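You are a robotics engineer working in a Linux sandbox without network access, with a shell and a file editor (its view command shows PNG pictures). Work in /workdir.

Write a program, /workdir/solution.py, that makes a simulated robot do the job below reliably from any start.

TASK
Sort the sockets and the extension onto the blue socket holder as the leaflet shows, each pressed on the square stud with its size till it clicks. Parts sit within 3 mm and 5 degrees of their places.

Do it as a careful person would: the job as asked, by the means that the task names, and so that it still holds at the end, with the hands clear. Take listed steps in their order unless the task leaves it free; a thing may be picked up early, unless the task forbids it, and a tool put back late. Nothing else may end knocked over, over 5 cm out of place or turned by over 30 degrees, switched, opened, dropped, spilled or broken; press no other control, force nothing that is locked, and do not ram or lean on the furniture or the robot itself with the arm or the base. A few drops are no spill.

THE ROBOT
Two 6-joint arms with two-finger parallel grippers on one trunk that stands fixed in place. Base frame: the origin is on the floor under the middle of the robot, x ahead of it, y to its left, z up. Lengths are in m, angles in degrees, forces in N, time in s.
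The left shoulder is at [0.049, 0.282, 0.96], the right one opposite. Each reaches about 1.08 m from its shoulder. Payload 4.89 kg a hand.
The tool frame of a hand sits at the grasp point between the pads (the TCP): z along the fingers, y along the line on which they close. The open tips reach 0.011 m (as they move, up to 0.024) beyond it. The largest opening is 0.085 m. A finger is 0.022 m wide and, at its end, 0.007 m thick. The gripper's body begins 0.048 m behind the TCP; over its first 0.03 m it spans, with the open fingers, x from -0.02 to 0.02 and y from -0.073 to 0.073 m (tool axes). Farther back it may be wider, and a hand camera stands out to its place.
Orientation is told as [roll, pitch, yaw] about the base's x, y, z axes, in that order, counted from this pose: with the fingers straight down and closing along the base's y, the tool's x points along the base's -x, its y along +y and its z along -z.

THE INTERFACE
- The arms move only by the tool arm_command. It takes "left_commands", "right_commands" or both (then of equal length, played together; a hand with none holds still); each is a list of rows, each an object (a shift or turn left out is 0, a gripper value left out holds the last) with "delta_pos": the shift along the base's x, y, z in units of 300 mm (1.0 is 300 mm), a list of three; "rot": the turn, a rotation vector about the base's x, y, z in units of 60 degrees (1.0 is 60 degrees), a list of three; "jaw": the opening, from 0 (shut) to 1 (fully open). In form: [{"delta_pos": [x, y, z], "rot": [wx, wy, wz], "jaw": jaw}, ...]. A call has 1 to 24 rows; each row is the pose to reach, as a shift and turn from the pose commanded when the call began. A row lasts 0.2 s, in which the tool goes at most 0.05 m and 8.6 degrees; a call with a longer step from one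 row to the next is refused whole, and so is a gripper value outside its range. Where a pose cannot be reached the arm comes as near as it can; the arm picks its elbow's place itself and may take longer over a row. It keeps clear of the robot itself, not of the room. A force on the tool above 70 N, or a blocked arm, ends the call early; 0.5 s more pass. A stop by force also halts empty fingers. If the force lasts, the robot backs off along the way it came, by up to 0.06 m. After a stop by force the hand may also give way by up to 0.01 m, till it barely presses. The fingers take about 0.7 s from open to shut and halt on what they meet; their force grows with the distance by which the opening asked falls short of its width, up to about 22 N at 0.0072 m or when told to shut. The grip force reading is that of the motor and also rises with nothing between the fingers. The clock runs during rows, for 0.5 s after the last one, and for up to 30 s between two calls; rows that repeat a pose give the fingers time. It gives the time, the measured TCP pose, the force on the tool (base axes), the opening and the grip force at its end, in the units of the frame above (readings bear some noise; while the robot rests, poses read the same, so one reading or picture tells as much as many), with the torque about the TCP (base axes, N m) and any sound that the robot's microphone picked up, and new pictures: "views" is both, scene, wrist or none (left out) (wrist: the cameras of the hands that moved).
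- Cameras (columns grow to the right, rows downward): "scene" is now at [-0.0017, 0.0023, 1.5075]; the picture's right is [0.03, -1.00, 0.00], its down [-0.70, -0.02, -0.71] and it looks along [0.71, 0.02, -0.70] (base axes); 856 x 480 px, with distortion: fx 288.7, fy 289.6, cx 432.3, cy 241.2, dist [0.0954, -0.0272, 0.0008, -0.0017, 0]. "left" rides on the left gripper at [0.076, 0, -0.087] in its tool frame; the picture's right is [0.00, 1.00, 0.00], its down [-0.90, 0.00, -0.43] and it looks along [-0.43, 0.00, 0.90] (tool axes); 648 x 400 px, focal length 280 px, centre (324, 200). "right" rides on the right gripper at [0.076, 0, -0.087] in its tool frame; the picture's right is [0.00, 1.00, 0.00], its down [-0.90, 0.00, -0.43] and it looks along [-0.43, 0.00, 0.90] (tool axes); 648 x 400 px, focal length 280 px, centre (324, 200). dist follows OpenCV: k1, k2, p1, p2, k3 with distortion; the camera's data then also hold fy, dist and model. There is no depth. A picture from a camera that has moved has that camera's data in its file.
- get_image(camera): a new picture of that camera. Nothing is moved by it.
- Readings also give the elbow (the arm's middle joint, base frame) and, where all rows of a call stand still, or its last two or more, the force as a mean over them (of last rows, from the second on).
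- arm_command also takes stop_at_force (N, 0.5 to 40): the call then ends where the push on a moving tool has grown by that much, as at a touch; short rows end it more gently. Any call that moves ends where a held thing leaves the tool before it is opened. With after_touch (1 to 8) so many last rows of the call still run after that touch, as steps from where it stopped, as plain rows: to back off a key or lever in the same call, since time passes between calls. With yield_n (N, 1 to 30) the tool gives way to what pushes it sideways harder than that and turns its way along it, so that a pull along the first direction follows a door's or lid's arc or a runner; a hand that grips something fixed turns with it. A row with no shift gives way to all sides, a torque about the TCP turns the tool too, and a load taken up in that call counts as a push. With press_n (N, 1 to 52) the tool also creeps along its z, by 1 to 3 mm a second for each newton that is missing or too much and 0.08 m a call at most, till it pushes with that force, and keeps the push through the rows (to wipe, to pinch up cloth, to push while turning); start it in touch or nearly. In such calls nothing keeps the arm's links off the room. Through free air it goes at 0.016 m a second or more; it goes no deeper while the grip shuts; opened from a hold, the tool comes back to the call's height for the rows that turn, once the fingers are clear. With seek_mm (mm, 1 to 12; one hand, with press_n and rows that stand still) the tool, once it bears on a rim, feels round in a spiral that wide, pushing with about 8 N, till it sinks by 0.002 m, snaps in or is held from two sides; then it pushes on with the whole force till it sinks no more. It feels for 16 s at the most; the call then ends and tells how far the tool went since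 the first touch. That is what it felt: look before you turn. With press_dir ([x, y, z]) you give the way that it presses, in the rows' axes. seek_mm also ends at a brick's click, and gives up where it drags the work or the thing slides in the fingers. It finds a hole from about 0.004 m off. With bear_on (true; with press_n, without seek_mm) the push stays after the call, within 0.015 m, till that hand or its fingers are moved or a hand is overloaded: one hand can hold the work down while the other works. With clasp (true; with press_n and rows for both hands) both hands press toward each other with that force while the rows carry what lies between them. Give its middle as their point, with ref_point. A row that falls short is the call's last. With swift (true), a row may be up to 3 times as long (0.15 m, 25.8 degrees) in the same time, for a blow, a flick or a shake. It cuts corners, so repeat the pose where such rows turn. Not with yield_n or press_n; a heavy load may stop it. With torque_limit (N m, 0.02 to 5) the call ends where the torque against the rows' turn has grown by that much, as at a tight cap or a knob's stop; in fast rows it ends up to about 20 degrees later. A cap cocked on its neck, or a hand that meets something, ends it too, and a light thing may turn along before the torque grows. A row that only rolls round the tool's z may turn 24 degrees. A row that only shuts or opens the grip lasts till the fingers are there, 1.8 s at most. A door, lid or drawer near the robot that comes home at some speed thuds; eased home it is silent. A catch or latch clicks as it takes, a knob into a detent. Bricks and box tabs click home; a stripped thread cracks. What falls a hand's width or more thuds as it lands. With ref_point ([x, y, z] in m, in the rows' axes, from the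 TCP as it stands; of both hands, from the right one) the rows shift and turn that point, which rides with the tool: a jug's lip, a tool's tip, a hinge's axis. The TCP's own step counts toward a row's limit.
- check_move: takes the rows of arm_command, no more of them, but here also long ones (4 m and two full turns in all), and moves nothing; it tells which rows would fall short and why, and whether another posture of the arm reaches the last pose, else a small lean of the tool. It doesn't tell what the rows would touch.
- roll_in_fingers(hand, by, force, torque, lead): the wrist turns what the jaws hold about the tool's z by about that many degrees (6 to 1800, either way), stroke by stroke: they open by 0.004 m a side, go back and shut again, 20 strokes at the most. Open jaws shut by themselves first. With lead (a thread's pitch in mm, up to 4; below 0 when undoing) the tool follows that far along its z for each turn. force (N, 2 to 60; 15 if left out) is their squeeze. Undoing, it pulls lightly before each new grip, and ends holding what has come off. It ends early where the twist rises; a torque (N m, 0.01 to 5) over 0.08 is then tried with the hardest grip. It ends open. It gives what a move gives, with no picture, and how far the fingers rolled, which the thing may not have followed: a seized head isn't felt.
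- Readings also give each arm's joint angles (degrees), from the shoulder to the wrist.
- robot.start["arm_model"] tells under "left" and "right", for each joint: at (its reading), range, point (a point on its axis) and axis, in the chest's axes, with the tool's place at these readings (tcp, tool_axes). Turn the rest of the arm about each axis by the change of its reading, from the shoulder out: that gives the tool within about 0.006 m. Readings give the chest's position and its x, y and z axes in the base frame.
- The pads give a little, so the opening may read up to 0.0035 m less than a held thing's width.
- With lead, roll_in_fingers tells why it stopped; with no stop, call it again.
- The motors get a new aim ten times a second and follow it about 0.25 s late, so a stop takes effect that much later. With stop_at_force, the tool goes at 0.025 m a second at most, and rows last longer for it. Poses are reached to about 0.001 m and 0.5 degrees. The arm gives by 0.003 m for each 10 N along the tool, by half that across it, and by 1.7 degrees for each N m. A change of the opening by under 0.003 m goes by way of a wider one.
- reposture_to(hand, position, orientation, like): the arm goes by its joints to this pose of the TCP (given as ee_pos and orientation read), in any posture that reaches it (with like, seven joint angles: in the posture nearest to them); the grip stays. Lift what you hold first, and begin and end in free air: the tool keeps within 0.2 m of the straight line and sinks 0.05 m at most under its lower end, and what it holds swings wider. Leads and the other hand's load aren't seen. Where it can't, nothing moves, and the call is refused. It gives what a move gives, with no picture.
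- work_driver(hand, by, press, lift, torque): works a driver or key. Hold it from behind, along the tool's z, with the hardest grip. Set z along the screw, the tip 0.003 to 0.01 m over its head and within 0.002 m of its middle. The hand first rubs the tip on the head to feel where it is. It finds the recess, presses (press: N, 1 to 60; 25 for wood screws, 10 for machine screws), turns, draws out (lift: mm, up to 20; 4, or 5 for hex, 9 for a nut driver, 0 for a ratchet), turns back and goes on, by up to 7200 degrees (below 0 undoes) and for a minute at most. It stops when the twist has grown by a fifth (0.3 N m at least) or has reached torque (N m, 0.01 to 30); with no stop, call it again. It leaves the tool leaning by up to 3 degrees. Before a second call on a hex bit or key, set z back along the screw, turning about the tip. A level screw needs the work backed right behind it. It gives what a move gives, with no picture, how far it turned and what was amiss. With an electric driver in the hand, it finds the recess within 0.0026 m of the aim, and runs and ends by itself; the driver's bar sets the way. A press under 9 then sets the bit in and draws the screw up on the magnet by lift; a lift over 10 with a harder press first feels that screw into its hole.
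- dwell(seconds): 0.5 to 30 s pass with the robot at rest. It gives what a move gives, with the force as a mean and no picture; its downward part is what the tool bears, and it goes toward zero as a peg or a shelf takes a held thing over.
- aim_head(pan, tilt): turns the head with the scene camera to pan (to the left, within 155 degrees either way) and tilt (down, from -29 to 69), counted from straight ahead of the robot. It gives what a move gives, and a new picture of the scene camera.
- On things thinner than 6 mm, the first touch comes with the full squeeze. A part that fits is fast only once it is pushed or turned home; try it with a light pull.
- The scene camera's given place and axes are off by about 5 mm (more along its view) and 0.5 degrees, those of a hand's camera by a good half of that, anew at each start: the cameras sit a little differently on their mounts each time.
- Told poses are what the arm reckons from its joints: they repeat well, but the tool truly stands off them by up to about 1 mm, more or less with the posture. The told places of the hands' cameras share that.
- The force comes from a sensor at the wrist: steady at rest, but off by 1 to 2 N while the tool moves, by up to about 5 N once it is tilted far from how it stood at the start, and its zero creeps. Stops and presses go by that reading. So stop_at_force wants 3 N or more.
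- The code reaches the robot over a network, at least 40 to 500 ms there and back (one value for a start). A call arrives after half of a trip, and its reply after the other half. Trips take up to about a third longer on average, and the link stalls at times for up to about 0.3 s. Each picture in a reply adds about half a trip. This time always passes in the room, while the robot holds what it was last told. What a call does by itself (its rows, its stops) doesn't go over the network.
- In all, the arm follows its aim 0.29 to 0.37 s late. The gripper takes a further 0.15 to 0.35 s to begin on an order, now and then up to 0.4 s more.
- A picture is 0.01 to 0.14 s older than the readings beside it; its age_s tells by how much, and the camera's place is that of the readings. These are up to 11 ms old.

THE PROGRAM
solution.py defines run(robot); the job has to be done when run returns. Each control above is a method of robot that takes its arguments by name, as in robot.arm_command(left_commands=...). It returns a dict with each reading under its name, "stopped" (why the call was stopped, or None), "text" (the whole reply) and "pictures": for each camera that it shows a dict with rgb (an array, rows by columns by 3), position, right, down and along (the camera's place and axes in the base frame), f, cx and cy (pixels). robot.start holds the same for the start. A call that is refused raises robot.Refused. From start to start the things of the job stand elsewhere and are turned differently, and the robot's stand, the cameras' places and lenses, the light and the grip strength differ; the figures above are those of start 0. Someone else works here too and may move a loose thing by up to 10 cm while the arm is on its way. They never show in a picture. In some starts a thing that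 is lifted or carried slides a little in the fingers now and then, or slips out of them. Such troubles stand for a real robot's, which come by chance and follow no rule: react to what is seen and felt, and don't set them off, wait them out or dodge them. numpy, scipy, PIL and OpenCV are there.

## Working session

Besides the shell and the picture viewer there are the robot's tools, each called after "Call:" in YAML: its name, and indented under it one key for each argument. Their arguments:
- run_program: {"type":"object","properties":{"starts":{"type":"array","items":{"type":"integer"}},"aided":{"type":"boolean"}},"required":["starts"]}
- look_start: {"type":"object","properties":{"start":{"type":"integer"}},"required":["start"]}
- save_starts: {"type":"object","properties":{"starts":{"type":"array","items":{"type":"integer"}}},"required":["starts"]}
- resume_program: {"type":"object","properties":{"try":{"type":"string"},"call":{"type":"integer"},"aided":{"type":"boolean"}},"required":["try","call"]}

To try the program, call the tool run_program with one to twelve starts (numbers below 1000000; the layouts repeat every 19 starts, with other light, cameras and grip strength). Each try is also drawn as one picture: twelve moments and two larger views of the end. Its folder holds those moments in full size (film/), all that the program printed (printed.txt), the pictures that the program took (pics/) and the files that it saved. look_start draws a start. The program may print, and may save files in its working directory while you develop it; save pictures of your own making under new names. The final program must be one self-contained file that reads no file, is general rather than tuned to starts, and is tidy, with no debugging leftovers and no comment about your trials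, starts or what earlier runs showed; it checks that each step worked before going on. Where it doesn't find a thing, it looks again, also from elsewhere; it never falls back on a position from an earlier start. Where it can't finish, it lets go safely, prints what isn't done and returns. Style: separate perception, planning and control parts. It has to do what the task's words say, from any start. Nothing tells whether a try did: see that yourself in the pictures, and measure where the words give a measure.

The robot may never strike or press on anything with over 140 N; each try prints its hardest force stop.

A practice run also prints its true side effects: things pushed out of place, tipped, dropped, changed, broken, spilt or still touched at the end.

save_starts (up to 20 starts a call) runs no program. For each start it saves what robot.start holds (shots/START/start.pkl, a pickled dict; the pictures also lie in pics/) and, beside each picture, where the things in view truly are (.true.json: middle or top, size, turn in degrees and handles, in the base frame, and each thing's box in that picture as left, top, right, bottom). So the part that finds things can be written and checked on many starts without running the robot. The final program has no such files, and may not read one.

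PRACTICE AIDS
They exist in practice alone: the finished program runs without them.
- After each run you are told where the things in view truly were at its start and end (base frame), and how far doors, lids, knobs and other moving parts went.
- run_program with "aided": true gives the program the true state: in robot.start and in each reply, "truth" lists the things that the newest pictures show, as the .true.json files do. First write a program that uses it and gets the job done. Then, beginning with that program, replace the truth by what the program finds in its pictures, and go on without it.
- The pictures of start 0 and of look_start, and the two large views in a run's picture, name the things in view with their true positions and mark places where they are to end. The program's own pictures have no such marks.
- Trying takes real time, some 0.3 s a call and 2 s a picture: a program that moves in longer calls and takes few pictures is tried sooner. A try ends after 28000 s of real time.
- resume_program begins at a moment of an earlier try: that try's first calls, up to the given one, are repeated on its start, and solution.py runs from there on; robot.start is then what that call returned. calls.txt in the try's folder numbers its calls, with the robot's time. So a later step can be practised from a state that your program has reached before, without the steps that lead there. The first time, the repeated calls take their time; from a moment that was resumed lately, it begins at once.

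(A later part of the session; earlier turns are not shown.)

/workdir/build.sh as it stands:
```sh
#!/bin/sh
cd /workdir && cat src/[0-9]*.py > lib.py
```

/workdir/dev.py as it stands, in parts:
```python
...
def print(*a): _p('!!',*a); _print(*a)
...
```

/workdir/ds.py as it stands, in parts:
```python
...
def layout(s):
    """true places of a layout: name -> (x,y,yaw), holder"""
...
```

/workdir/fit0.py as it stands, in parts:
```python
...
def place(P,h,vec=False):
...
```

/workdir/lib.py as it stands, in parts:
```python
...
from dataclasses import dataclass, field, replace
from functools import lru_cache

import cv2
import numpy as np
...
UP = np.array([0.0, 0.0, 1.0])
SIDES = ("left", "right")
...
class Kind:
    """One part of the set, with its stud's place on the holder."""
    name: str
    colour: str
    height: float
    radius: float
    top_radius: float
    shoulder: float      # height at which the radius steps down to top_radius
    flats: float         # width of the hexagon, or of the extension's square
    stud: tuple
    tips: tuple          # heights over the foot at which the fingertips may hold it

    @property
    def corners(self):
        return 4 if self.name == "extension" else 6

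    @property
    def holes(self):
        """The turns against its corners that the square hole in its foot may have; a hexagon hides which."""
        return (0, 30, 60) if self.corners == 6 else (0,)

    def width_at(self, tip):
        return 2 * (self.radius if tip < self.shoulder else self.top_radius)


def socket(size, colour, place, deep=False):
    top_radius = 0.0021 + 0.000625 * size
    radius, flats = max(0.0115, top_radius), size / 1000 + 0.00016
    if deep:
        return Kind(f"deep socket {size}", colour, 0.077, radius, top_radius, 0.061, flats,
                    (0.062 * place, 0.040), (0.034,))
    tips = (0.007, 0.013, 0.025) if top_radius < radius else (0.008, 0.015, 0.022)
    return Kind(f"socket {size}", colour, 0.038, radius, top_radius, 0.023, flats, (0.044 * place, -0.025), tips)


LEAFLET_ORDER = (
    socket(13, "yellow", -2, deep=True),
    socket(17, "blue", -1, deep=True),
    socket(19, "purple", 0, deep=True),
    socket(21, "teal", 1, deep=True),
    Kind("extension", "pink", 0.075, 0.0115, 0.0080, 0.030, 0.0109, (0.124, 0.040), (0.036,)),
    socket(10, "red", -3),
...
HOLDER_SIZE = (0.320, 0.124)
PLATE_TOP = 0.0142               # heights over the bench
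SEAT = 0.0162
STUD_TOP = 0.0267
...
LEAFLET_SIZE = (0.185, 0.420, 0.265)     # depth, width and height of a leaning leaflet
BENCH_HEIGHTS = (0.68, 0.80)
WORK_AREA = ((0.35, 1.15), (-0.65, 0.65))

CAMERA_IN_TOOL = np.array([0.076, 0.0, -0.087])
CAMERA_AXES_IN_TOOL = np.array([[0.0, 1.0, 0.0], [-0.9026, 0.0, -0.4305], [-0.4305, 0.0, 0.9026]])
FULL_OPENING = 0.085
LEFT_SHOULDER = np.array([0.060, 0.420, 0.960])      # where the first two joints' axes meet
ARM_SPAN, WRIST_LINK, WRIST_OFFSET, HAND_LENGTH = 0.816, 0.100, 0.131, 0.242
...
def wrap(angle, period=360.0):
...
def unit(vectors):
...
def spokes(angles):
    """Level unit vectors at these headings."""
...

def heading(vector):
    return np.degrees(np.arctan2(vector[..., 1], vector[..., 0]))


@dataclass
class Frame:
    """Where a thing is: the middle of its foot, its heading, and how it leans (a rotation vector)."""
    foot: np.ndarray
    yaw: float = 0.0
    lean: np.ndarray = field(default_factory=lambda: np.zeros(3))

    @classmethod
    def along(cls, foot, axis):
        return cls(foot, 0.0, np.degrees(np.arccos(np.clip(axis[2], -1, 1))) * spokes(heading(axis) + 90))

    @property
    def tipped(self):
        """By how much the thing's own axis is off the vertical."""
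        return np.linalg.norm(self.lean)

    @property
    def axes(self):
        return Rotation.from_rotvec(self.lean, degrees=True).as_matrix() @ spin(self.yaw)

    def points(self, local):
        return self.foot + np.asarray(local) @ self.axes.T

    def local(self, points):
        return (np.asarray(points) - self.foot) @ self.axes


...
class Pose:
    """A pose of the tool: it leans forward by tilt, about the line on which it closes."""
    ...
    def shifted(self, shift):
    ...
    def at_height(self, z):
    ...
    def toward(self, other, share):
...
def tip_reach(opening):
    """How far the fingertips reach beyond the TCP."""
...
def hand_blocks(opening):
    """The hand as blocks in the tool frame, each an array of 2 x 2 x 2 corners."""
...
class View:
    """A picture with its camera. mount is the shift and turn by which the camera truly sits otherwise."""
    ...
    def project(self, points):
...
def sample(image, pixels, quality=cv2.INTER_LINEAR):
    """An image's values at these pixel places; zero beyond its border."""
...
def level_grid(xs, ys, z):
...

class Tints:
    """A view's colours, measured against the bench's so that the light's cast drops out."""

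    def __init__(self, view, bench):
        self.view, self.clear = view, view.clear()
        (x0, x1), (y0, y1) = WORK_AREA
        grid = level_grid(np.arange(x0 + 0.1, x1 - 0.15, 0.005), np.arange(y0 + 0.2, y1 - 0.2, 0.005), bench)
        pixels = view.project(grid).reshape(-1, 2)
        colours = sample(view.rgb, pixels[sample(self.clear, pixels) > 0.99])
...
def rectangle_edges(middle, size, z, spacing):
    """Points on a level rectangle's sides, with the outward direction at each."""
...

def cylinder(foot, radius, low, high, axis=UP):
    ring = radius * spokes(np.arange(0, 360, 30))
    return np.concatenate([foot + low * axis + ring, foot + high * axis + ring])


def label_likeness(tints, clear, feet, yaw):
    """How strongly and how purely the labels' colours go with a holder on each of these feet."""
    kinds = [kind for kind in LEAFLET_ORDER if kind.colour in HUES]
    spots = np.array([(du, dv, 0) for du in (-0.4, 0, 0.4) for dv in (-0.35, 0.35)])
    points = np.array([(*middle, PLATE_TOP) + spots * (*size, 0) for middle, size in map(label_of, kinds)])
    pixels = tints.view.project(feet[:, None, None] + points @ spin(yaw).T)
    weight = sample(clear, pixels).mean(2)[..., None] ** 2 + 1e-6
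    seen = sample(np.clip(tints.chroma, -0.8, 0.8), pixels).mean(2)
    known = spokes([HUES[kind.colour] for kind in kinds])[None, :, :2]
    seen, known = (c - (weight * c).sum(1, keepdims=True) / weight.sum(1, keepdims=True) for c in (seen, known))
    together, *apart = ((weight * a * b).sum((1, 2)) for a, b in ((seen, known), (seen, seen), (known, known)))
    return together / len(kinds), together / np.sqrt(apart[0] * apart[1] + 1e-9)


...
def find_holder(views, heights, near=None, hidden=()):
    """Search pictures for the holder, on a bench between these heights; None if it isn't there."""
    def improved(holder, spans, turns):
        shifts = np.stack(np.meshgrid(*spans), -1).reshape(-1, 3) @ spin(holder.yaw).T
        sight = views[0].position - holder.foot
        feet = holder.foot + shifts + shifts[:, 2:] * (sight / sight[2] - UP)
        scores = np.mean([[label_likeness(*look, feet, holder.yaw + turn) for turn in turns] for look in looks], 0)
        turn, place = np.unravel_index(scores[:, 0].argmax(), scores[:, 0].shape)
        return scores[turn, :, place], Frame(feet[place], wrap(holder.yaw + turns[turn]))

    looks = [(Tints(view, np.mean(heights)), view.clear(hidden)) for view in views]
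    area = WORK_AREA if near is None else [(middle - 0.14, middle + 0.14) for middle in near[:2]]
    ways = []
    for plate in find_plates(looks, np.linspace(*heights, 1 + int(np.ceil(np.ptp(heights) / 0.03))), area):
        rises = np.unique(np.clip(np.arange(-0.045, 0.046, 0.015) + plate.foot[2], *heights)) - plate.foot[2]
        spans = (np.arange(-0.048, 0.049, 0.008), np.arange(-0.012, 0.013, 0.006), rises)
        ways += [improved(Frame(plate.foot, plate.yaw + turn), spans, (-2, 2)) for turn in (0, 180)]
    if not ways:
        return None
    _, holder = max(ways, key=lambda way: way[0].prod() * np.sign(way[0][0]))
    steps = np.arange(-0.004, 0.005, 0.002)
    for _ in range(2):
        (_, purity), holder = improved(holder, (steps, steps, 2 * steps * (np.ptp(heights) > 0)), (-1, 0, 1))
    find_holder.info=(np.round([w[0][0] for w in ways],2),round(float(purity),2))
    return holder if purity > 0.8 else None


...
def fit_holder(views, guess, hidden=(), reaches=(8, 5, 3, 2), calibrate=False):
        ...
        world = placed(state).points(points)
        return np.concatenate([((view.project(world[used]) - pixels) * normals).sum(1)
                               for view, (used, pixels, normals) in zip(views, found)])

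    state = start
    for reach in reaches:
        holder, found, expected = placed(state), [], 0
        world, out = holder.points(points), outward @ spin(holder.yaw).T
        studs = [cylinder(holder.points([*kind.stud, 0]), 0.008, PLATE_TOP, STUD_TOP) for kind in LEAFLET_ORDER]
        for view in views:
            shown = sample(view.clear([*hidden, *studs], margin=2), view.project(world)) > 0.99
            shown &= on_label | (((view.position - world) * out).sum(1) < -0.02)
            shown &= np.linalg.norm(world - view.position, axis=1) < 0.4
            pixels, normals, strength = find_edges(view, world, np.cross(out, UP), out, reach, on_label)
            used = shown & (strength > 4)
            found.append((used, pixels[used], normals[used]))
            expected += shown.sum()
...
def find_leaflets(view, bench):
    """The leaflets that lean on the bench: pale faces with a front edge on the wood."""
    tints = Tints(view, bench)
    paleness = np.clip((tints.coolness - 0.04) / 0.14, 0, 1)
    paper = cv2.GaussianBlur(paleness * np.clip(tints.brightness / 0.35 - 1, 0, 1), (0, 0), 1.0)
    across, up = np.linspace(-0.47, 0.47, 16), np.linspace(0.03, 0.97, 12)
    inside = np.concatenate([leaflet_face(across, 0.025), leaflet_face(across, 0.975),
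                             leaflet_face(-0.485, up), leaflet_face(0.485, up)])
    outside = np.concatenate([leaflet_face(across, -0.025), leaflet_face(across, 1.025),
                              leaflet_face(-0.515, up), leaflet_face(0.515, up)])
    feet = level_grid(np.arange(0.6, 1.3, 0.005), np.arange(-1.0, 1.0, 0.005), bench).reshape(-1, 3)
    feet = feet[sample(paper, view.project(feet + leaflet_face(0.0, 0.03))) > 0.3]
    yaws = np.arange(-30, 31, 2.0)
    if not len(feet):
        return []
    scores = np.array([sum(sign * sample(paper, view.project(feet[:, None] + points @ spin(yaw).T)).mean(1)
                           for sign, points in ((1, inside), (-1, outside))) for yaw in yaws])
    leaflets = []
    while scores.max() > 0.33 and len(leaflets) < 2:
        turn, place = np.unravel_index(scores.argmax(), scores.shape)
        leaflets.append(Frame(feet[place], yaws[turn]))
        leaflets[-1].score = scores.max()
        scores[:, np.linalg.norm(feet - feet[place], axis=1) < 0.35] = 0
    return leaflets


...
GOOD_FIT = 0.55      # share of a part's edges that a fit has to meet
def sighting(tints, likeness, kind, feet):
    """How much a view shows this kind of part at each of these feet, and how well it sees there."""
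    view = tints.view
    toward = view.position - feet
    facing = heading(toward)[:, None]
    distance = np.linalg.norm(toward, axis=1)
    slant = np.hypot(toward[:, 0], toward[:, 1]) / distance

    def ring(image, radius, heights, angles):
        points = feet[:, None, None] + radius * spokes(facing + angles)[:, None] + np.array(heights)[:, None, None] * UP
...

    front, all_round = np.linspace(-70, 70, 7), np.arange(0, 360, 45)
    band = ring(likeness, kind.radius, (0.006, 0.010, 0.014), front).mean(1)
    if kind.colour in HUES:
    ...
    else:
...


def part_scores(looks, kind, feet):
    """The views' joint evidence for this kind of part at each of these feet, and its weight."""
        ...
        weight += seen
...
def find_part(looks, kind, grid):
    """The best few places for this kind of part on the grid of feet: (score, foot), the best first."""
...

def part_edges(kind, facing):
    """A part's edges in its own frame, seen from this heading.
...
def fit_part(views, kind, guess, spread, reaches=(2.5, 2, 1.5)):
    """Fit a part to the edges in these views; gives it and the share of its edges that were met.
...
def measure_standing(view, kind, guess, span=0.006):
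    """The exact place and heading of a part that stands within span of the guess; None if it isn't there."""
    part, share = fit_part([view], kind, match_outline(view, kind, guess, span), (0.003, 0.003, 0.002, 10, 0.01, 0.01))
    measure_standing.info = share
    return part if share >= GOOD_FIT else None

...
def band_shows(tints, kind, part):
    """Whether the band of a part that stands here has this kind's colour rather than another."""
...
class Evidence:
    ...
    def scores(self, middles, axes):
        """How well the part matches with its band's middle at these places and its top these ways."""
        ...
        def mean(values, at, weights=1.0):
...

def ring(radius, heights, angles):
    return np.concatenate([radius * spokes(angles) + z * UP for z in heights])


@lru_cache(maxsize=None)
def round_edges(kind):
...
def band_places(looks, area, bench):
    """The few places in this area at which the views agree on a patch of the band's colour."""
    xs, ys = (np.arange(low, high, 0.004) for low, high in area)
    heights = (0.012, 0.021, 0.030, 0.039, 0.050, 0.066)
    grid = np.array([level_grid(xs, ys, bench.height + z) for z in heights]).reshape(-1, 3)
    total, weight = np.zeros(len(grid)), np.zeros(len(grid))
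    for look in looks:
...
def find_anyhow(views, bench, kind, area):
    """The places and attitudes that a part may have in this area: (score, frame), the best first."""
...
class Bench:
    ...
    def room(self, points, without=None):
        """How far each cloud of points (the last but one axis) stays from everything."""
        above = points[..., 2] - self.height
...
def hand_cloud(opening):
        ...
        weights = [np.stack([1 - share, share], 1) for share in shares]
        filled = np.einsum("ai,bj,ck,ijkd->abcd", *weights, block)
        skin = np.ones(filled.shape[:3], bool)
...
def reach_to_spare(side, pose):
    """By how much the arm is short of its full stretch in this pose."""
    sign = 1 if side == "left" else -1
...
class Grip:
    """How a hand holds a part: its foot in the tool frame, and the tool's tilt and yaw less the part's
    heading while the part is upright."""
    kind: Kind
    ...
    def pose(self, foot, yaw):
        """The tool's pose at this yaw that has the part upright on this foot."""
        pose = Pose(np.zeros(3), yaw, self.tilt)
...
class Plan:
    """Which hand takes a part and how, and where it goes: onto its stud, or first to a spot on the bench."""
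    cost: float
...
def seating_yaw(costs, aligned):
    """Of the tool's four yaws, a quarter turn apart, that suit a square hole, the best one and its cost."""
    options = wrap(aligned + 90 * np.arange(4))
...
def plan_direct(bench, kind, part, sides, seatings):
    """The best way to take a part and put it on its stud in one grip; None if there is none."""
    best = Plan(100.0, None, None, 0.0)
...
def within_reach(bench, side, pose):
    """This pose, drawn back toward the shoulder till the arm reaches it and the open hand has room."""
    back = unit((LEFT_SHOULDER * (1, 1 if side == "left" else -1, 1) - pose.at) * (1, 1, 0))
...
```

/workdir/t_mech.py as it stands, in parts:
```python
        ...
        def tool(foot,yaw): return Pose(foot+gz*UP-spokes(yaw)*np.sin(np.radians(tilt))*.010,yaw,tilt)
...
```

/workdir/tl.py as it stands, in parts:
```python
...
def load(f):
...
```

```bash
cd /workdir && cp -r src src_v1 && python - <<'EOF'
import re
p='src/10_things.py'; s=open(p).read()
s=s.replace('''    tips: tuple          # heights over the foot at which the fingertips may hold it
''','''    tips: tuple          # heights over the foot at which the fingertips may hold it while it stands
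    waists: tuple        # distances from the foot at which the pads may hold it once it has fallen
''')
s=s.replace('''                    (0.062 * place, 0.040), (0.034,))''','''                    (0.062 * place, 0.040), (0.034,), (0.038, 0.026, 0.050))''')
s=s.replace('''    return Kind(f"socket {size}", colour, 0.038, radius, top_radius, 0.023, flats, (0.044 * place, -0.025), tips)''',
'''    return Kind(f"socket {size}", colour, 0.038, radius, top_radius, 0.023, flats,
                (0.044 * place, -0.025), tips, (0.019, 0.012, 0.026))''')
s=s.replace('''(0.124, 0.040), (0.036,)),''','''(0.124, 0.040), (0.036,), (0.019, 0.012, 0.044)),''')
s=s.replace('''from functools import lru_cache
''','''from functools import lru_cache
from itertools import product
''')
s=s.replace('''WORK_AREA = ((0.35, 1.15), (-0.65, 0.65))
''','''WORK_AREA = ((0.35, 1.15), (-0.65, 0.65))
MAP_CELL = 0.01
''')
s=s.replace('''def heading(vector):
    return np.degrees(np.arctan2(vector[..., 1], vector[..., 0]))
''','''def heading(vector):
    return np.degrees(np.arctan2(vector[..., 1], vector[..., 0]))


def apart(a, b):
    """The distance between places as seen from above."""
    return np.hypot(a[..., 0] - b[..., 0], a[..., 1] - b[..., 1])


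def ring(radius, heights, angles=np.arange(0, 360, 30)):
    return np.concatenate([radius * spokes(angles) + z * UP for z in heights])
''')
s=s.replace('''    @property
    def tipped(self):''','''    @classmethod
    def lying(cls, kind, spot, facing):
        """A part on its side, with its middle over this spot of the bench and its top toward this heading."""
        return cls.along(spot + kind.radius * UP - kind.height / 2 * spokes(facing), spokes(facing))

    @property
    def tipped(self):''')
open(p,'w').write(s)

p='src/20_view.py'; s=open(p).read()
s=s.replace('''def cylinder(foot, radius, low, high, axis=UP):
    ring = radius * spokes(np.arange(0, 360, 30))
    return np.concatenate([foot + low * axis + ring, foot + high * axis + ring])


''','')
s=s.replace('''[cylinder(holder.points([*kind.stud, 0]), 0.008, PLATE_TOP, STUD_TOP) for kind in LEAFLET_ORDER]''','''[holder.points(ring(0.008, (PLATE_TOP, STUD_TOP)) + (*kind.stud, 0)) for kind in LEAFLET_ORDER]''')
s=s.replace('''    together, *apart = ((weight''','''    together, *alone = ((weight''').replace("np.sqrt(apart[0] * apart[1] + 1e-9)","np.sqrt(alone[0] * alone[1] + 1e-9)")
s=s.replace('''class Tints:''','''def area_grid(area, cell, z):
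    return level_grid(*[np.arange(low, high, cell) for low, high in area], z)


def area_round(place, reach):
    return [(middle - reach, middle + reach) for middle in place[:2]]


class Tints:''')
s=s.replace("area = WORK_AREA if near is None else [(middle - 0.14, middle + 0.14) for middle in near[:2]]","area = WORK_AREA if near is None else area_round(near, 0.14)")
s=s.replace("        leaflets[-1].score = scores.max()\n","")
s+='''

def find_clutter(looks, bench):
    """A map of the work area that marks where something stands that isn't one of the known things."""
    grid = area_grid(WORK_AREA, MAP_CELL, bench.height)
    wood, weight = np.zeros(grid.shape[:2]), np.zeros(grid.shape[:2])
    for tints in looks:
        pixels, distance = tints.view.project(grid), np.linalg.norm(grid - tints.view.position, axis=2)
        seen = sample(tints.clear, pixels) * np.clip((0.6 - distance) / 0.3, 0, 1)
        bare = (np.linalg.norm(tints.chroma, axis=2) < 0.09) & (tints.brightness > 0.55)
        wood, weight = wood + seen * sample(bare.astype(np.float32), pixels), weight + seen
    covered = (wood < 0.25 * weight) & (bench.off_holder(grid) > 0.02)
    for part in bench.loose.values():
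        covered &= apart(grid, part.foot) > 0.03
    kernel = np.ones((3, 3), np.uint8)
    return cv2.dilate(cv2.erode(covered.astype(np.uint8), kernel), kernel, iterations=2).astype(bool)
'''
open(p,'w').write(s)

p='src/30_parts.py'; s=open(p).read()
s=s.replace('''    def ring(image, radius, heights, angles):''','''    def on_ring(image, radius, heights, angles):''')
a=s.index('    front, all_round = '); b=s.index('def part_scores')
s=s[:a]+re.sub(r'\bring\(','on_ring(',s[a:b])+s[b:]
s=s.replace('''def part_edges(kind, facing):''','''def find_standing(looks, bench, kinds, area):
    """Where parts of these kinds stand on the bench in this area, clear of the other known ones: {kind: foot}."""
    grid = area_grid(area, 0.003, bench.height).reshape(-1, 3)
    grid = grid[bench.off_holder(grid) > 0.005]
    places = [(score, kind, foot) for kind in kinds for score, foot in find_part(looks, kind, grid)]
    others, feet = [part.foot for kind, part in bench.loose.items() if kind not in kinds], {}
    for score, kind, foot in sorted(places, key=lambda place: -place[0]):
        if score > 0.33 and kind not in feet and all(apart(foot, other) > 0.018 for other in (*others, *feet.values())):
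            feet[kind] = foot
    return feet


def part_edges(kind, facing):''')
s=s.replace('''    measure_standing.info = share
    return part if share >= GOOD_FIT else None''','''    measure_standing.info = share
    return replace(part, lean=np.zeros(3)) if share >= GOOD_FIT else None''')
open(p,'w').write(s)

p='src/35_fallen.py'; s=open(p).read()
s=s.replace('''def ring(radius, heights, angles):
    return np.concatenate([radius * spokes(angles) + z * UP for z in heights])


''','')
s=s.replace('''    xs, ys = (np.arange(low, high, 0.004) for low, high in area)
    heights = (0.012, 0.021, 0.030, 0.039, 0.050, 0.066)
    grid = np.array([level_grid(xs, ys, bench.height + z) for z in heights]).reshape(-1, 3)
''','''    heights = (0.012, 0.021, 0.030, 0.039, 0.050, 0.066)
    grid = np.array([area_grid(area, 0.004, bench.height + z) for z in heights]).reshape(-1, 3)
''')
s+='''

def likely_places(views, bench, kind, area):
    """The places in this area that are worth a close look for a part, the best first."""
    standing = find_standing([Tints(view, bench.height) for view in views], bench, [kind], area)
    matches = [(score, part.points(kind.height / 2 * UP)) for score, part in find_anyhow(views, bench, kind, area)]
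    matches += [(0.55, foot) for foot in standing.values()]
    return [place for score, place in sorted(matches, key=lambda match: -match[0]) if score > 0.22]


def at_rest(kind, part, bench):
    """A fallen part's frame, made exact where it can only be lying or standing on its head on the bench."""
    middle, facing = part.points(kind.height / 2 * UP), heading(part.axes[:, 2])
    spot = np.r_[middle[:2], bench.height]
    if abs(part.tipped - 93) < 13 and middle[2] < bench.height + kind.radius + 0.003:
        part = Frame.lying(kind, spot, facing)
        return part if kind.corners == 6 else Frame.along(part.foot + 0.001 * UP, unit(spokes(facing) - 0.1 * UP))
    if part.tipped > 165 and middle[2] < bench.height + kind.height / 2 + 0.005:
        return Frame.along(spot + kind.height * UP, -UP)
    return part


def identify(views, bench, kind, place):
    """How a part stands or lies near this place, by close views from several sides; None if it isn't there."""
    looks, area = [Tints(view, bench.height) for view in views], area_round(place, 0.06)
    matches = find_anyhow(views, bench, kind, area)
    feet = list(find_standing(looks, bench, [kind], area).values())
    feet += [part.foot for _, part in matches if part.tipped < 15]
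    if apart(bench.seat(kind).foot, place) < 0.06:
        feet += [bench.seat(kind).foot + rise * UP for rise in (0.002, STUD_TOP - SEAT)]
    for foot, tints in product(feet, looks):
        part = measure_standing(tints.view, kind, Frame(foot))
        if part and band_shows(tints, kind, part):
            part, share = fit_part(views, kind, part, (0.003, 0.003, 0.005, 10, 0.01, 0.01), (4, 2.5, 2))
            if share >= GOOD_FIT - 0.15:
                return Frame(part.foot, part.yaw)
    return at_rest(kind, matches[0][1], bench) if matches and matches[0][0] > 0.43 else None
'''
open(p,'w').write(s)
EOF
cat > src/40_plan.py <<'EOF'


# ======================================================================================
# Planning
# ======================================================================================

LOOK_HEIGHT, TRAVEL_HEIGHT = 0.135, 0.185    # of an empty hand's TCP over the bench
CLEAR_HEIGHT = 0.110                         # of a carried part's lower end: just over the tallest seated one
TILTS = (0, 10, 20, 30, 38)
TILT_RANGE = (-58, 41)                       # beyond this the hand or its camera would meet the bench
YAWS = np.arange(-125, 126, 5.0)
PICK_PLAY, RELEASE_PLAY = 0.012, 0.005       # by how much the fingers open wider than the part
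PAD_INSET = 0.010                            # from the fingertips to the middle of a grip


@dataclass
class Bench:
    """The map: what is known to stand on the bench."""
    holder: Frame = None
    leaflets: list = field(default_factory=list)
    clutter: np.ndarray = None
    loose: dict = field(default_factory=dict)
    seated: list = field(default_factory=list)
    last_seen: dict = field(default_factory=dict)        # of parts that are off the map
    known_wood: list = field(default_factory=list)       # places that are surely on the bench top
    failed_poses: list = field(default_factory=list)

    @property
    def height(self):
        return self.holder.foot[2]

    def seat(self, kind):
        return Frame(self.holder.points([*kind.stud, SEAT]), self.holder.yaw)

    def forget(self, kind, place):
        self.loose.pop(kind, None)
        self.last_seen[kind] = place

    def parts(self, without=None):
        parts = {**self.loose, **{kind: self.seat(kind) for kind in self.seated}}
        return {kind: part for kind, part in parts.items() if kind != without}

    def outlines(self, without=None):
        return [part.points(ring(kind.radius, (0, kind.height))) for kind, part in self.parts(without).items()]

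    def off_holder(self, points):
        return (np.abs(self.holder.local(points)[..., :2]) - np.array(HOLDER_SIZE) / 2).max(-1)

    def posts(self, without):
        """The parts and the studs as upright cylinders: the middle of each one's top, and its radius."""
        posts = [(self.holder.points([*kind.stud, STUD_TOP]), 0.009) for kind in LEAFLET_ORDER if kind != without]
        for kind, part in self.parts(without).items():
            if part.tipped:
                posts += [(part.points(z * UP) + kind.radius * UP, kind.radius) for z in np.linspace(0, kind.height, 6)]
            else:
                posts.append((part.foot + kind.height * UP, kind.radius))
        return posts

    def room(self, points, without=None):
        """How far each cloud of points (the last but one axis) stays from everything."""
        above = points[..., 2] - self.height
        gaps = np.minimum(above, np.maximum(self.off_holder(points), above - PLATE_TOP))
        low, high = points.reshape(-1, 3).min(0), points.reshape(-1, 3).max(0)
        for top, radius in self.posts(without):
            if np.all(top > low - 0.04) and np.all(top[:2] < high[:2] + 0.04):
                gaps = np.minimum(gaps, np.maximum(apart(points, top) - radius, points[..., 2] - top[2]))
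        depth, width, height = LEAFLET_SIZE
        for leaflet in self.leaflets:
            local = leaflet.local(points)
            before = (local[..., 2] * depth - local[..., 0] * height) / np.hypot(depth, height)
            outside = np.maximum(np.maximum(before, np.abs(local[..., 1]) - width / 2), local[..., 2] - height)
            gaps = np.minimum(gaps, outside - 0.010)
        return gaps.min(-1)

    def in_clutter(self, points):
        """Whether each cloud of points comes low over something that isn't known."""
        cells = np.round((points[..., :2] - np.array(WORK_AREA)[:, 0]) / MAP_CELL).astype(int)
        cells = np.clip(cells, 0, np.array(self.clutter.shape) - 1)
        return (self.clutter[cells[..., 0], cells[..., 1]] & (points[..., 2] < self.height + 0.055)).any(-1)

    def failures(self, pose):
        """How often a pose much like this one has failed."""
        return sum(np.linalg.norm(pose.at - other.at) < 0.03 and abs(pose.yaw - other.yaw) < 25
                   and abs(pose.tilt - other.tilt) < 15 for other in self.failed_poses)


# ---- what the hands can do ------------------------------------------------------------

@lru_cache(maxsize=None)
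def hand_cloud(width, play):
    """Points on the open hand, on its fingertips once they have closed by play, and on the wrist (tool frame)."""
    clouds = [hand_blocks(width)[0].reshape(-1, 3), ring(0.065, (-0.2, -0.25, -0.3))]
    for block in hand_blocks(width + play):
        sizes = [np.linalg.norm(np.diff(block, axis=axis), axis=-1).max() for axis in range(3)]
        shares = [np.linspace(0, 1, 1 + int(np.ceil(size / limit))) for size, limit in zip(sizes, (0.006, 0.02, 0.008))]
        weights = [np.stack([1 - share, share], 1) for share in shares]
        filled = np.einsum("ai,bj,ck,ijkd->abcd", *weights, block)
        skin = np.ones(filled.shape[:3], bool)
        skin[1:-1, 1:-1, 1:-1] = False
        clouds.append(filled[skin])
    return np.concatenate(clouds)


def hand_points(poses, width, play=0.0):
    cloud = hand_cloud(round(width, 3), round(play, 3))
    return np.array([pose.at + cloud @ pose.axes.T for pose in poses])


def shoulder(side):
    return LEFT_SHOULDER * (1, 1 if side == "left" else -1, 1)


def reach_to_spare(side, pose):
    """By how much the arm is short of its full stretch in this pose."""
    along = pose.axes[:, 2]
    wrist = pose.at - HAND_LENGTH * along - shoulder(side)
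    offset = np.degrees(np.arcsin(min(WRIST_OFFSET / np.hypot(*wrist[:2]), 1)))
    azimuth = heading(wrist) + (offset if side == "left" else -offset)
    if abs(pose.yaw - azimuth) > 150:
        return -1.0
    joint = wrist - WRIST_LINK * unit(np.cross(along, spokes(azimuth + 90)))
    return ARM_SPAN - np.hypot(joint @ spokes(azimuth), joint[2])


def pose_costs(bench, kind, poses, width, play):
    """For each hand, how unwelcome each of these poses is for holding a part; infinite if impossible."""
    spare = {side: np.array([min(reach_to_spare(side, pose), reach_to_spare(side, pose.at_height(bench.height + TRAVEL_HEIGHT)))
                             for pose in poses]) for side in SIDES}
    costs, within = np.full(len(poses), np.inf), np.maximum(*spare.values()) > 0.010
    if within.any():
        points = hand_points([pose for pose, reached in zip(poses, within) if reached], width, play)
        room = bench.room(points, kind)
        costs[within] = np.where(room > 0.001, (np.maximum(0.006 - room, 0) / 0.0016) ** 2, np.inf)
        costs[within] += 20 * bench.in_clutter(points)
    costs += [(pose.yaw / 110) ** 2 + 6 * bench.failures(pose) for pose in poses]
    return {side: costs + np.where(spare[side] > 0.010, 3 * np.exp(-spare[side] / 0.04), np.inf) for side in SIDES}


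def within_reach(bench, side, pose):
    """This pose, drawn back toward the shoulder till the arm reaches it and the open hand has room."""
    back = unit((shoulder(side) - pose.at) * (1, 1, 0))
    for _ in range(50):
        if reach_to_spare(side, pose) > 0.02 and bench.room(hand_points([pose], FULL_OPENING))[0] > 0.012:
            break
        pose = pose.shifted(0.01 * back)
    return pose


def route(bench, side, start, goal, opening, height):
    """Poses that lead from start to goal at this height or more, within reach and round the leaflets."""
    z = max(bench.height + height, min(start.at[2], goal.at[2]))
    ends = [pose.at_height(max(z, pose.at[2])) for pose in (start, goal)]
    best_lack, best = np.inf, None
    for back, straight in product((0, 0.05, 0.10, 0.16, 0.24), (False, True)):
        between = [replace(end.shifted((-back, 0, 0)), tilt=0.0 if straight else end.tilt) for end in ends]
        path = [ends[0], *between, ends[1]] if back or straight else ends
        poses = [a.toward(b, share) for a, b in zip(path, path[1:]) for share in np.linspace(0, 1, 12)]
        room, spare = bench.room(hand_points(poses, opening)), [reach_to_spare(side, pose) for pose in poses]
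        lack = max(min(0.02, room[0], room[-1]) - 0.003 - room.min(), min(0.01, spare[0], spare[-1]) - 0.002 - min(spare))
        if lack < best_lack:
            best_lack, best = lack, path
        if lack < 0:
            break
    return [*best, goal]


def free_spots(bench, kind):
    """A few places on bare bench near the holder, those that both hands reach best first."""
    grid = area_grid(WORK_AREA, 0.02, bench.height).reshape(-1, 3)
    grid = grid[np.abs(bench.off_holder(grid) - 0.125) < 0.08]
    rings = grid[:, None] + ring(0.03, (0.03,))
    on_wood = (Delaunay(np.array(bench.known_wood)[:, :2]).find_simplex(rings[..., :2]) >= 0).all(1)
    grid, spots = grid[on_wood & (bench.room(rings, kind) > 0.015) & ~bench.in_clutter(rings)], []
    for spot in sorted(grid, key=lambda spot: max(apart(spot, shoulder(side)) for side in SIDES)):
        if all(apart(spot, other) > 0.05 for other in spots):
            spots.append(spot)
    return spots[:14]


# ---- a part that stands ---------------------------------------------------------------

@dataclass
class Grip:
    """How a hand holds a part: its foot in the tool frame, and the tool's tilt and yaw less the part's
    heading while the part is upright."""
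    kind: Kind
    width: float
    foot: np.ndarray
    tilt: float
    twist: float = 0.0

    @classmethod
    def planned(cls, kind, tip, tilt):
        width, axes = kind.width_at(tip), Pose(np.zeros(3), 0, tilt).axes
        return cls(kind, width, (0, 0, tip_reach(width) - PAD_INSET) - (tip + PAD_INSET) * UP @ axes, tilt)

    @property
    def hang(self):
        """How far the foot is below the TCP."""
        return self.pose(np.zeros(3), 0.0).at[2]

    def pose(self, foot, yaw):
        """The tool's pose at this yaw that has the part upright on this foot."""
        pose = Pose(np.zeros(3), yaw, self.tilt)
        return pose.shifted(foot - pose.axes @ self.foot)

    def costs(self, bench, foot, play):
        """For each hand, the cost of each of YAWS for holding the part on this foot."""
        return pose_costs(bench, self.kind, [self.pose(foot, yaw) for yaw in YAWS], self.width, play)


@dataclass
class Plan:
    """Which hand takes a part and how, and where it goes: onto its stud, or first to a spot on the bench."""
    cost: float
    side: str
    grip: Grip
    yaw: float
    spot: np.ndarray = None
    spot_yaw: float = 0.0


def grips(kind):
    for tilt in TILTS:
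        for rank, tip in enumerate(kind.tips):
            yield Grip.planned(kind, tip, tilt), tilt / 8 + 1.2 * rank


def seating_costs(bench, grip):
    return grip.costs(bench, bench.seat(grip.kind).foot, RELEASE_PLAY)


def seating_yaw(costs, aligned):
    """Of the tool's four yaws, a quarter turn apart, that suit a square hole, the best one and its cost."""
    options = wrap(aligned + 90 * np.arange(4))
    prices = np.interp(options, YAWS, np.minimum(costs, 1e4), left=1e4, right=1e4)
    return options[prices.argmin()], prices.min()


def plan_direct(bench, kind, part, sides, seatings):
    """The best way to take a part and put it on its stud in one grip; None if there is none."""
    best = Plan(100.0, None, None, 0.0)
    for index, (grip, price) in enumerate(grips(kind)):
        if price >= best.cost:
            continue
        if index not in seatings:
            seatings[index] = seating_costs(bench, grip)
        picking = grip.costs(bench, part.foot, PICK_PLAY)
        for side in sides:
            for yaw, cost in zip(YAWS, price + picking[side]):
                if cost < best.cost:
                    aligned = yaw + bench.holder.yaw - part.yaw
                    prices = [seating_yaw(seatings[index][side], aligned + hole)[1] for hole in kind.holes]
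                    cost += (np.mean(prices) + max(prices)) / 2
                    if cost < best.cost:
                        best = Plan(cost, side, grip, yaw)
    return best if best.side else None


def plan_detour(bench, kind, part, sides, seatings, away):
    """The best way to bring a part to a spot from which it can be seated, well off the place away."""
    spots = [spot for spot in free_spots(bench, kind) if apart(spot, away) > 0.07]
    onward = [(spot, plan_direct(bench, kind, Frame(spot), SIDES, seatings)) for spot in spots[:6]]
    best = Plan(100.0, None, None, 0.0)
    for grip, price in grips(kind):
        picking = grip.costs(bench, part.foot, PICK_PLAY) if price < best.cost else {}
        for side, (spot, rest) in product([side for side in sides if side in picking], onward):
            cost = picking[side].min() + 0.5 * price + (rest.cost + 3 if rest else np.inf)
            if cost < best.cost:
                placing = grip.costs(bench, spot, PICK_PLAY)[side]
                if cost + placing.min() < best.cost:
                    best = Plan(cost + placing.min(), side, grip, YAWS[picking[side].argmin()],
                                spot, YAWS[placing.argmin()])
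    return best if best.side else None


def plan_part(bench, kind, sides=SIDES, away=None):
    """The best plan for a standing part, or with away one that moves it off that place; None if there is none."""
    seatings, part = {}, bench.loose[kind]
    plans = [plan_direct(bench, kind, part, sides, seatings) if away is None else None]
    if plans[0] is None or plans[0].cost > 6:
        plans.append(plan_detour(bench, kind, part, sides, seatings, part.foot if away is None else away))
    return min(filter(None, plans), key=lambda plan: plan.cost, default=None)


# ---- a part that has fallen -----------------------------------------------------------

@dataclass
class Rescue:
    """How a hand takes a fallen part, and how it sets it down again: upright, or else on its side."""
    cost: float
    width: float
    play: float
    take: Pose
    leaving_tilt: float
    upright: bool
    side: str = None
    leave: Pose = None
    outcome: Frame = None


def holds(kind, part):
    """All the ways to close the fingers on a fallen part, across it or on its two ends."""
    axis = part.axes[:, 2]
    yaws = np.arange(-120, 121, 20.0) if abs(axis[2]) > 0.97 else wrap(heading(axis) + np.array([0, 180]))
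    ways = [(rank, yaw, waist, kind.width_at(waist - 0.008)) for yaw in yaws for rank, waist in enumerate(kind.waists)]
    if abs(axis[2]) < 0.2:
        ways += [(4, wrap(heading(axis) + turn), kind.height / 2, kind.height) for turn in (90, -90)]
    for (price, yaw, waist, width), tilt in product(ways, (-56, -50, -35, -18, 0, 18, 34, 40)):
        angle = wrap(tilt + np.degrees(np.arctan2(axis @ spokes(yaw), axis[2])))
        upright = width != kind.height and TILT_RANGE[0] <= angle <= TILT_RANGE[1]
        leaving_tilt = tilt if width == kind.height else angle if upright else angle - 90 * np.sign(angle)
        if TILT_RANGE[0] <= leaving_tilt <= TILT_RANGE[1]:
            pose = Pose(part.points(waist * UP), yaw, tilt)
            pose = pose.shifted((PAD_INSET - tip_reach(width)) * pose.axes[:, 2])
            for rise, play in product((0.002, 0.006, 0.010, 0.0135)[:4 if abs(tilt) < 20 else 2], (PICK_PLAY, 0.006)):
                yield Rescue(price + (rise / 0.004) ** 2 + 4 * (play < PICK_PLAY) + abs(tilt) / 40, width,
                             min(play, FULL_OPENING - width), pose.shifted(rise * UP), leaving_tilt, upright)


def possible(bench, kind, rescues):
    """Those of these holds that a hand can take, the best first."""
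    found = []
    for size in {(rescue.width, rescue.play) for rescue in rescues}:
        alike = [rescue for rescue in rescues if (rescue.width, rescue.play) == size]
        for side, costs in pose_costs(bench, kind, [rescue.take for rescue in alike], *size).items():
            found += [replace(rescue, cost=rescue.cost + cost, side=side) for rescue, cost in zip(alike, costs) if cost < 100]
    return sorted(found, key=lambda rescue: rescue.cost)


def set_down(kind, part, rescue, spot, yaw):
    """This rescue, ended on this spot at this yaw of the tool."""
    leave = Pose(np.zeros(3), yaw, rescue.leaving_tilt)
    turn = leave.axes @ rescue.take.axes.T
    outcome = Frame(spot) if rescue.upright else Frame.lying(kind, spot, heading(turn @ part.axes[:, 2]))
    return replace(rescue, leave=leave.shifted(outcome.foot - turn @ (part.foot - rescue.take.at)), outcome=outcome)


def plan_rescue(bench, kind):
    """The best way to stand a fallen part up, or to lay it where that can be done; None if there is none."""
    @lru_cache(maxsize=None)
    def standing_up(spot, facing):
        lying = Frame.lying(kind, np.array(spot), facing)
        options = possible(bench, kind, [hold for hold in holds(kind, lying) if hold.upright and hold.cost < 4.5])
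        return options[0].cost + 2 if options else np.inf

    part, best, tried = bench.loose[kind], None, set()
    ends = list(product(free_spots(bench, kind), np.arange(-120, 121, 30.0)))
    for rescue in possible(bench, kind, list(holds(kind, part))) if ends else ():
        style = (rescue.side, rescue.width, rescue.upright, round(rescue.leaving_tilt / 10), round(rescue.cost / 4))
        limit = best.cost if best else 100
        if style in tried or rescue.cost + (0 if rescue.upright else 6) >= limit:
            continue
        tried.add(style)
        endings = [set_down(kind, part, rescue, *end) for end in ends]
        costs = pose_costs(bench, kind, [ending.leave for ending in endings], rescue.width, rescue.play)[rescue.side]
        costs += [rescue.cost + 3 * apart(spot, part.foot) for spot, _ in ends]
        for index in np.argsort(costs)[:30]:
            cost, outcome = costs[index], endings[index].outcome
            if not rescue.upright and cost + 6 < limit:
                cost += standing_up(tuple(ends[index][0]), 30 * round(heading(outcome.axes[:, 2]) / 30))
            elif not rescue.upright:
                break
            if cost < limit:
                best, limit = replace(endings[index], cost=cost), cost
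    return best
EOF
./build.sh
cat > t20.py <<'EOF'
from lib import *
from ds import *
import time,sys
np.set_printoptions(precision=2,suppress=True,linewidth=200)
def bench_of(s):
    P,H=layout(s); d=pickle.load(open(f'shots/{s}/start.pkl','rb'))
    lf=find_leaflets(View(d['pictures']['scene']),.74)
    b=Bench(Frame(np.array([*H[:2],.74]),H[2]),lf,np.zeros((80,130),bool),{k:Frame(np.array([*P[k.name][:2],.74]),P[k.name][2]) for k in LEAFLET_ORDER})
    b.known_wood=[p.foot for p in b.loose.values()]+list(b.holder.points(rectangle_edges((0,0),HOLDER_SIZE,0,.02)[0]))
    return b
if __name__=='__main__':
  for s in range(19):
    b=bench_of(s); t0=time.time(); out=[]; n=len(free_spots(b,LEAFLET_ORDER[0]))
    for k in LEAFLET_ORDER:
        for i in range(3):
            p=plan_part(b,k)
            if p is None: out.append('NONE'); break
            out.append('%s%s%d:%.0f'%('>' if p.spot is not None else '',p.side[0],p.grip.tilt,p.cost))
            if p.spot is None: break
            b.loose[k]=Frame(p.spot,b.loose[k].yaw+p.spot_yaw-p.yaw)
        del b.loose[k]; b.seated.append(k)
    print(s,n,' '.join(out),round(time.time()-t0),flush=True)
EOF
python t20.py
```

```text
0 11 l20:4 r20:4 l0:1 l0:1 l0:0 l30:6 l0:4 l10:4 l0:1 l10:5 l10:4 r0:8 13
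1 3 l0:1 r10:3 r0:3 r0:2 r20:4 l0:0 l0:1 r20:6 r0:1 r0:2 >l0:7 r10:3 r20:4 7
2 14 l0:0 r0:0 l0:0 r0:0 l10:2 r0:0 l0:1 r0:1 l0:1 r0:1 l0:6 r0:8 13
3 9 l0:1 r0:2 r20:4 r30:5 l20:5 r0:1 l0:1 r0:1 l0:1 r10:3 >l0:7 r10:4 r20:4 7
4 9 l0:0 l0:1 l0:1 r0:1 l0:1 r0:1 l0:0 r0:1 l0:1 r0:1 r10:4 r20:4 3
5 14 l0:1 r20:4 l0:1 r0:1 r0:1 r10:4 l0:1 r0:2 l0:1 r0:2 l10:4 r20:4 3
6 6 l0:0 l30:5 l0:1 r20:4 l10:3 l0:1 l0:1 l10:3 l0:1 l0:1 l10:4 l30:8 7
7 13 l10:2 r0:1 l0:1 r0:1 r0:0 r0:1 l0:0 r0:1 l0:1 r0:1 r10:4 r20:4 2
8 14 l0:1 r0:1 l0:0 r0:0 l0:1 r0:1 l0:2 r0:0 l0:1 r0:1 l10:4 r20:4 2
9 14 l0:0 r0:1 l0:1 r0:1 r0:0 l0:0 l0:0 r0:1 l20:4 r0:1 l10:4 r20:4 3
10 5 l0:0 r0:1 r0:1 r0:1 l20:4 r0:1 l0:1 r0:1 r0:1 r0:1 >l0:8 r10:3 r20:4 7
11 9 r0:0 r0:2 l0:0 l0:0 l0:1 l0:1 l0:1 l0:1 l0:1 l0:4 l0:7 >r0:13 l0:9 18
12 14 l0:0 r0:1 l0:0 r0:0 l0:0 r0:2 l0:1 l0:2 l0:1 r0:1 l10:4 r20:4 3
13 5 l0:0 l20:4 l0:1 l10:3 l0:1 l0:0 l0:0 l0:1 l0:1 r20:5 l10:4 r20:5 3
14 9 l0:1 r0:1 l10:3 r0:2 l20:4 r0:0 l0:1 r0:0 l0:1 r0:2 r10:4 r20:4 3
15 8 l0:1 r0:0 l0:0 l0:0 l0:0 l0:1 l0:1 l0:1 l0:1 r0:2 l10:3 r0:8 8
16 14 l0:0 r0:0 l0:0 r0:0 l0:0 r0:0 r0:0 r0:0 r0:1 r0:1 l10:5 l20:7 6
17 14 l0:2 r0:2 l30:5 l0:1 l0:1 r0:1 l10:3 r0:2 l10:5 r10:5 l10:5 l20:5 5
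18 14 l0:0 l10:3 l20:4 r10:4 l0:2 l0:0 l0:0 r0:2 l0:1 r0:2 l10:4 r20:4 3
```

```bash
cd /workdir && cat > t21.py <<'EOF'
from t20 import *
import copy,collections
B={s:bench_of(s) for s in range(19)}
rng=np.random.default_rng(int(sys.argv[1])); mode=sys.argv[2]; res=collections.Counter(); T=[]
for n in range(int(sys.argv[3])):
    s=rng.integers(19); b=copy.deepcopy(B[s]); i=rng.integers(12); k=LEAFLET_ORDER[i]
    for o in LEAFLET_ORDER[:i]: del b.loose[o]; b.seated.append(o)
    home=b.loose[k].foot
    for _ in range(3000):
        spot=home+np.r_[rng.normal(0,.045,2),0]; f=Frame.lying(k,spot,rng.uniform(-180,180))
        if mode=='edge':
            u,sg=rng.uniform(-.13,.13),rng.choice([-1,1])
            f=Frame.lying(k,b.holder.points([u,sg*(.062+k.radius+.0005),0]),b.holder.yaw+rng.choice([0,180]))
        if mode=='on':
            f=Frame.lying(k,b.holder.points([rng.uniform(-.14,.14),rng.uniform(-.05,.05),PLATE_TOP]),rng.uniform(-180,180))
        if mode=='inv': f=Frame.along(spot+k.height*UP,-UP)
        if mode=='moved': f=Frame(home+rng.uniform(.03,.1)*spokes(rng.uniform(0,360)),rng.uniform(0,60))
        pts=f.points(ring(k.radius-.001,np.linspace(0.001,k.height-.001,12)))
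        if b.room(pts[None],k)[0]>0 and f.foot[0]>.45: break
    else: continue
    b.loose[k]=f; out=[]; t0=time.time()
    if mode=='moved':
        p=plan_part(b,k); out=['NONE' if p is None else 'ok' if p.spot is None else 'detour']
    else:
      for step in range(3):
        r=plan_rescue(b,k)
        if r is None: out.append('NONE'); break
        out.append('up' if r.upright else 'end' if r.width==k.height else 'lay')
        if n<6: print(s,k.name,f.foot,r.side,'%.0f'%r.cost,r.take.yaw.round(),r.take.tilt,'->',r.leave.yaw,round(r.leave.tilt),r.play,out[-1],((r.take.at-b.loose[k].foot)*1e3).round())
        b.loose[k]=r.outcome
        if r.upright: break
    if out[-1]=='NONE': print('   NONE',s,k.name,f.foot,round(heading(f.axes[:,2])),out,len(free_spots(b,k)),len(possible(b,k,list(holds(k,f)))))
    res[' '.join(out)]+=1; T.append(time.time()-t0)
print(mode,dict(res),'time',np.mean(T).round(1),max(T).__round__(1))
EOF
(python t21.py 1 lie 80; python t21.py 1 inv 20; python t21.py 1 moved 100) > o1.txt 2>&1 & (python t21.py 2 edge 30; python t21.py 3 on 40) > o2.txt 2>&1; wait; cat o1.txt o2.txt
```

```text
Still running in the background as job /tmp/bash_jobs.1000/9e97c2a521fe (pid 4035).
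```

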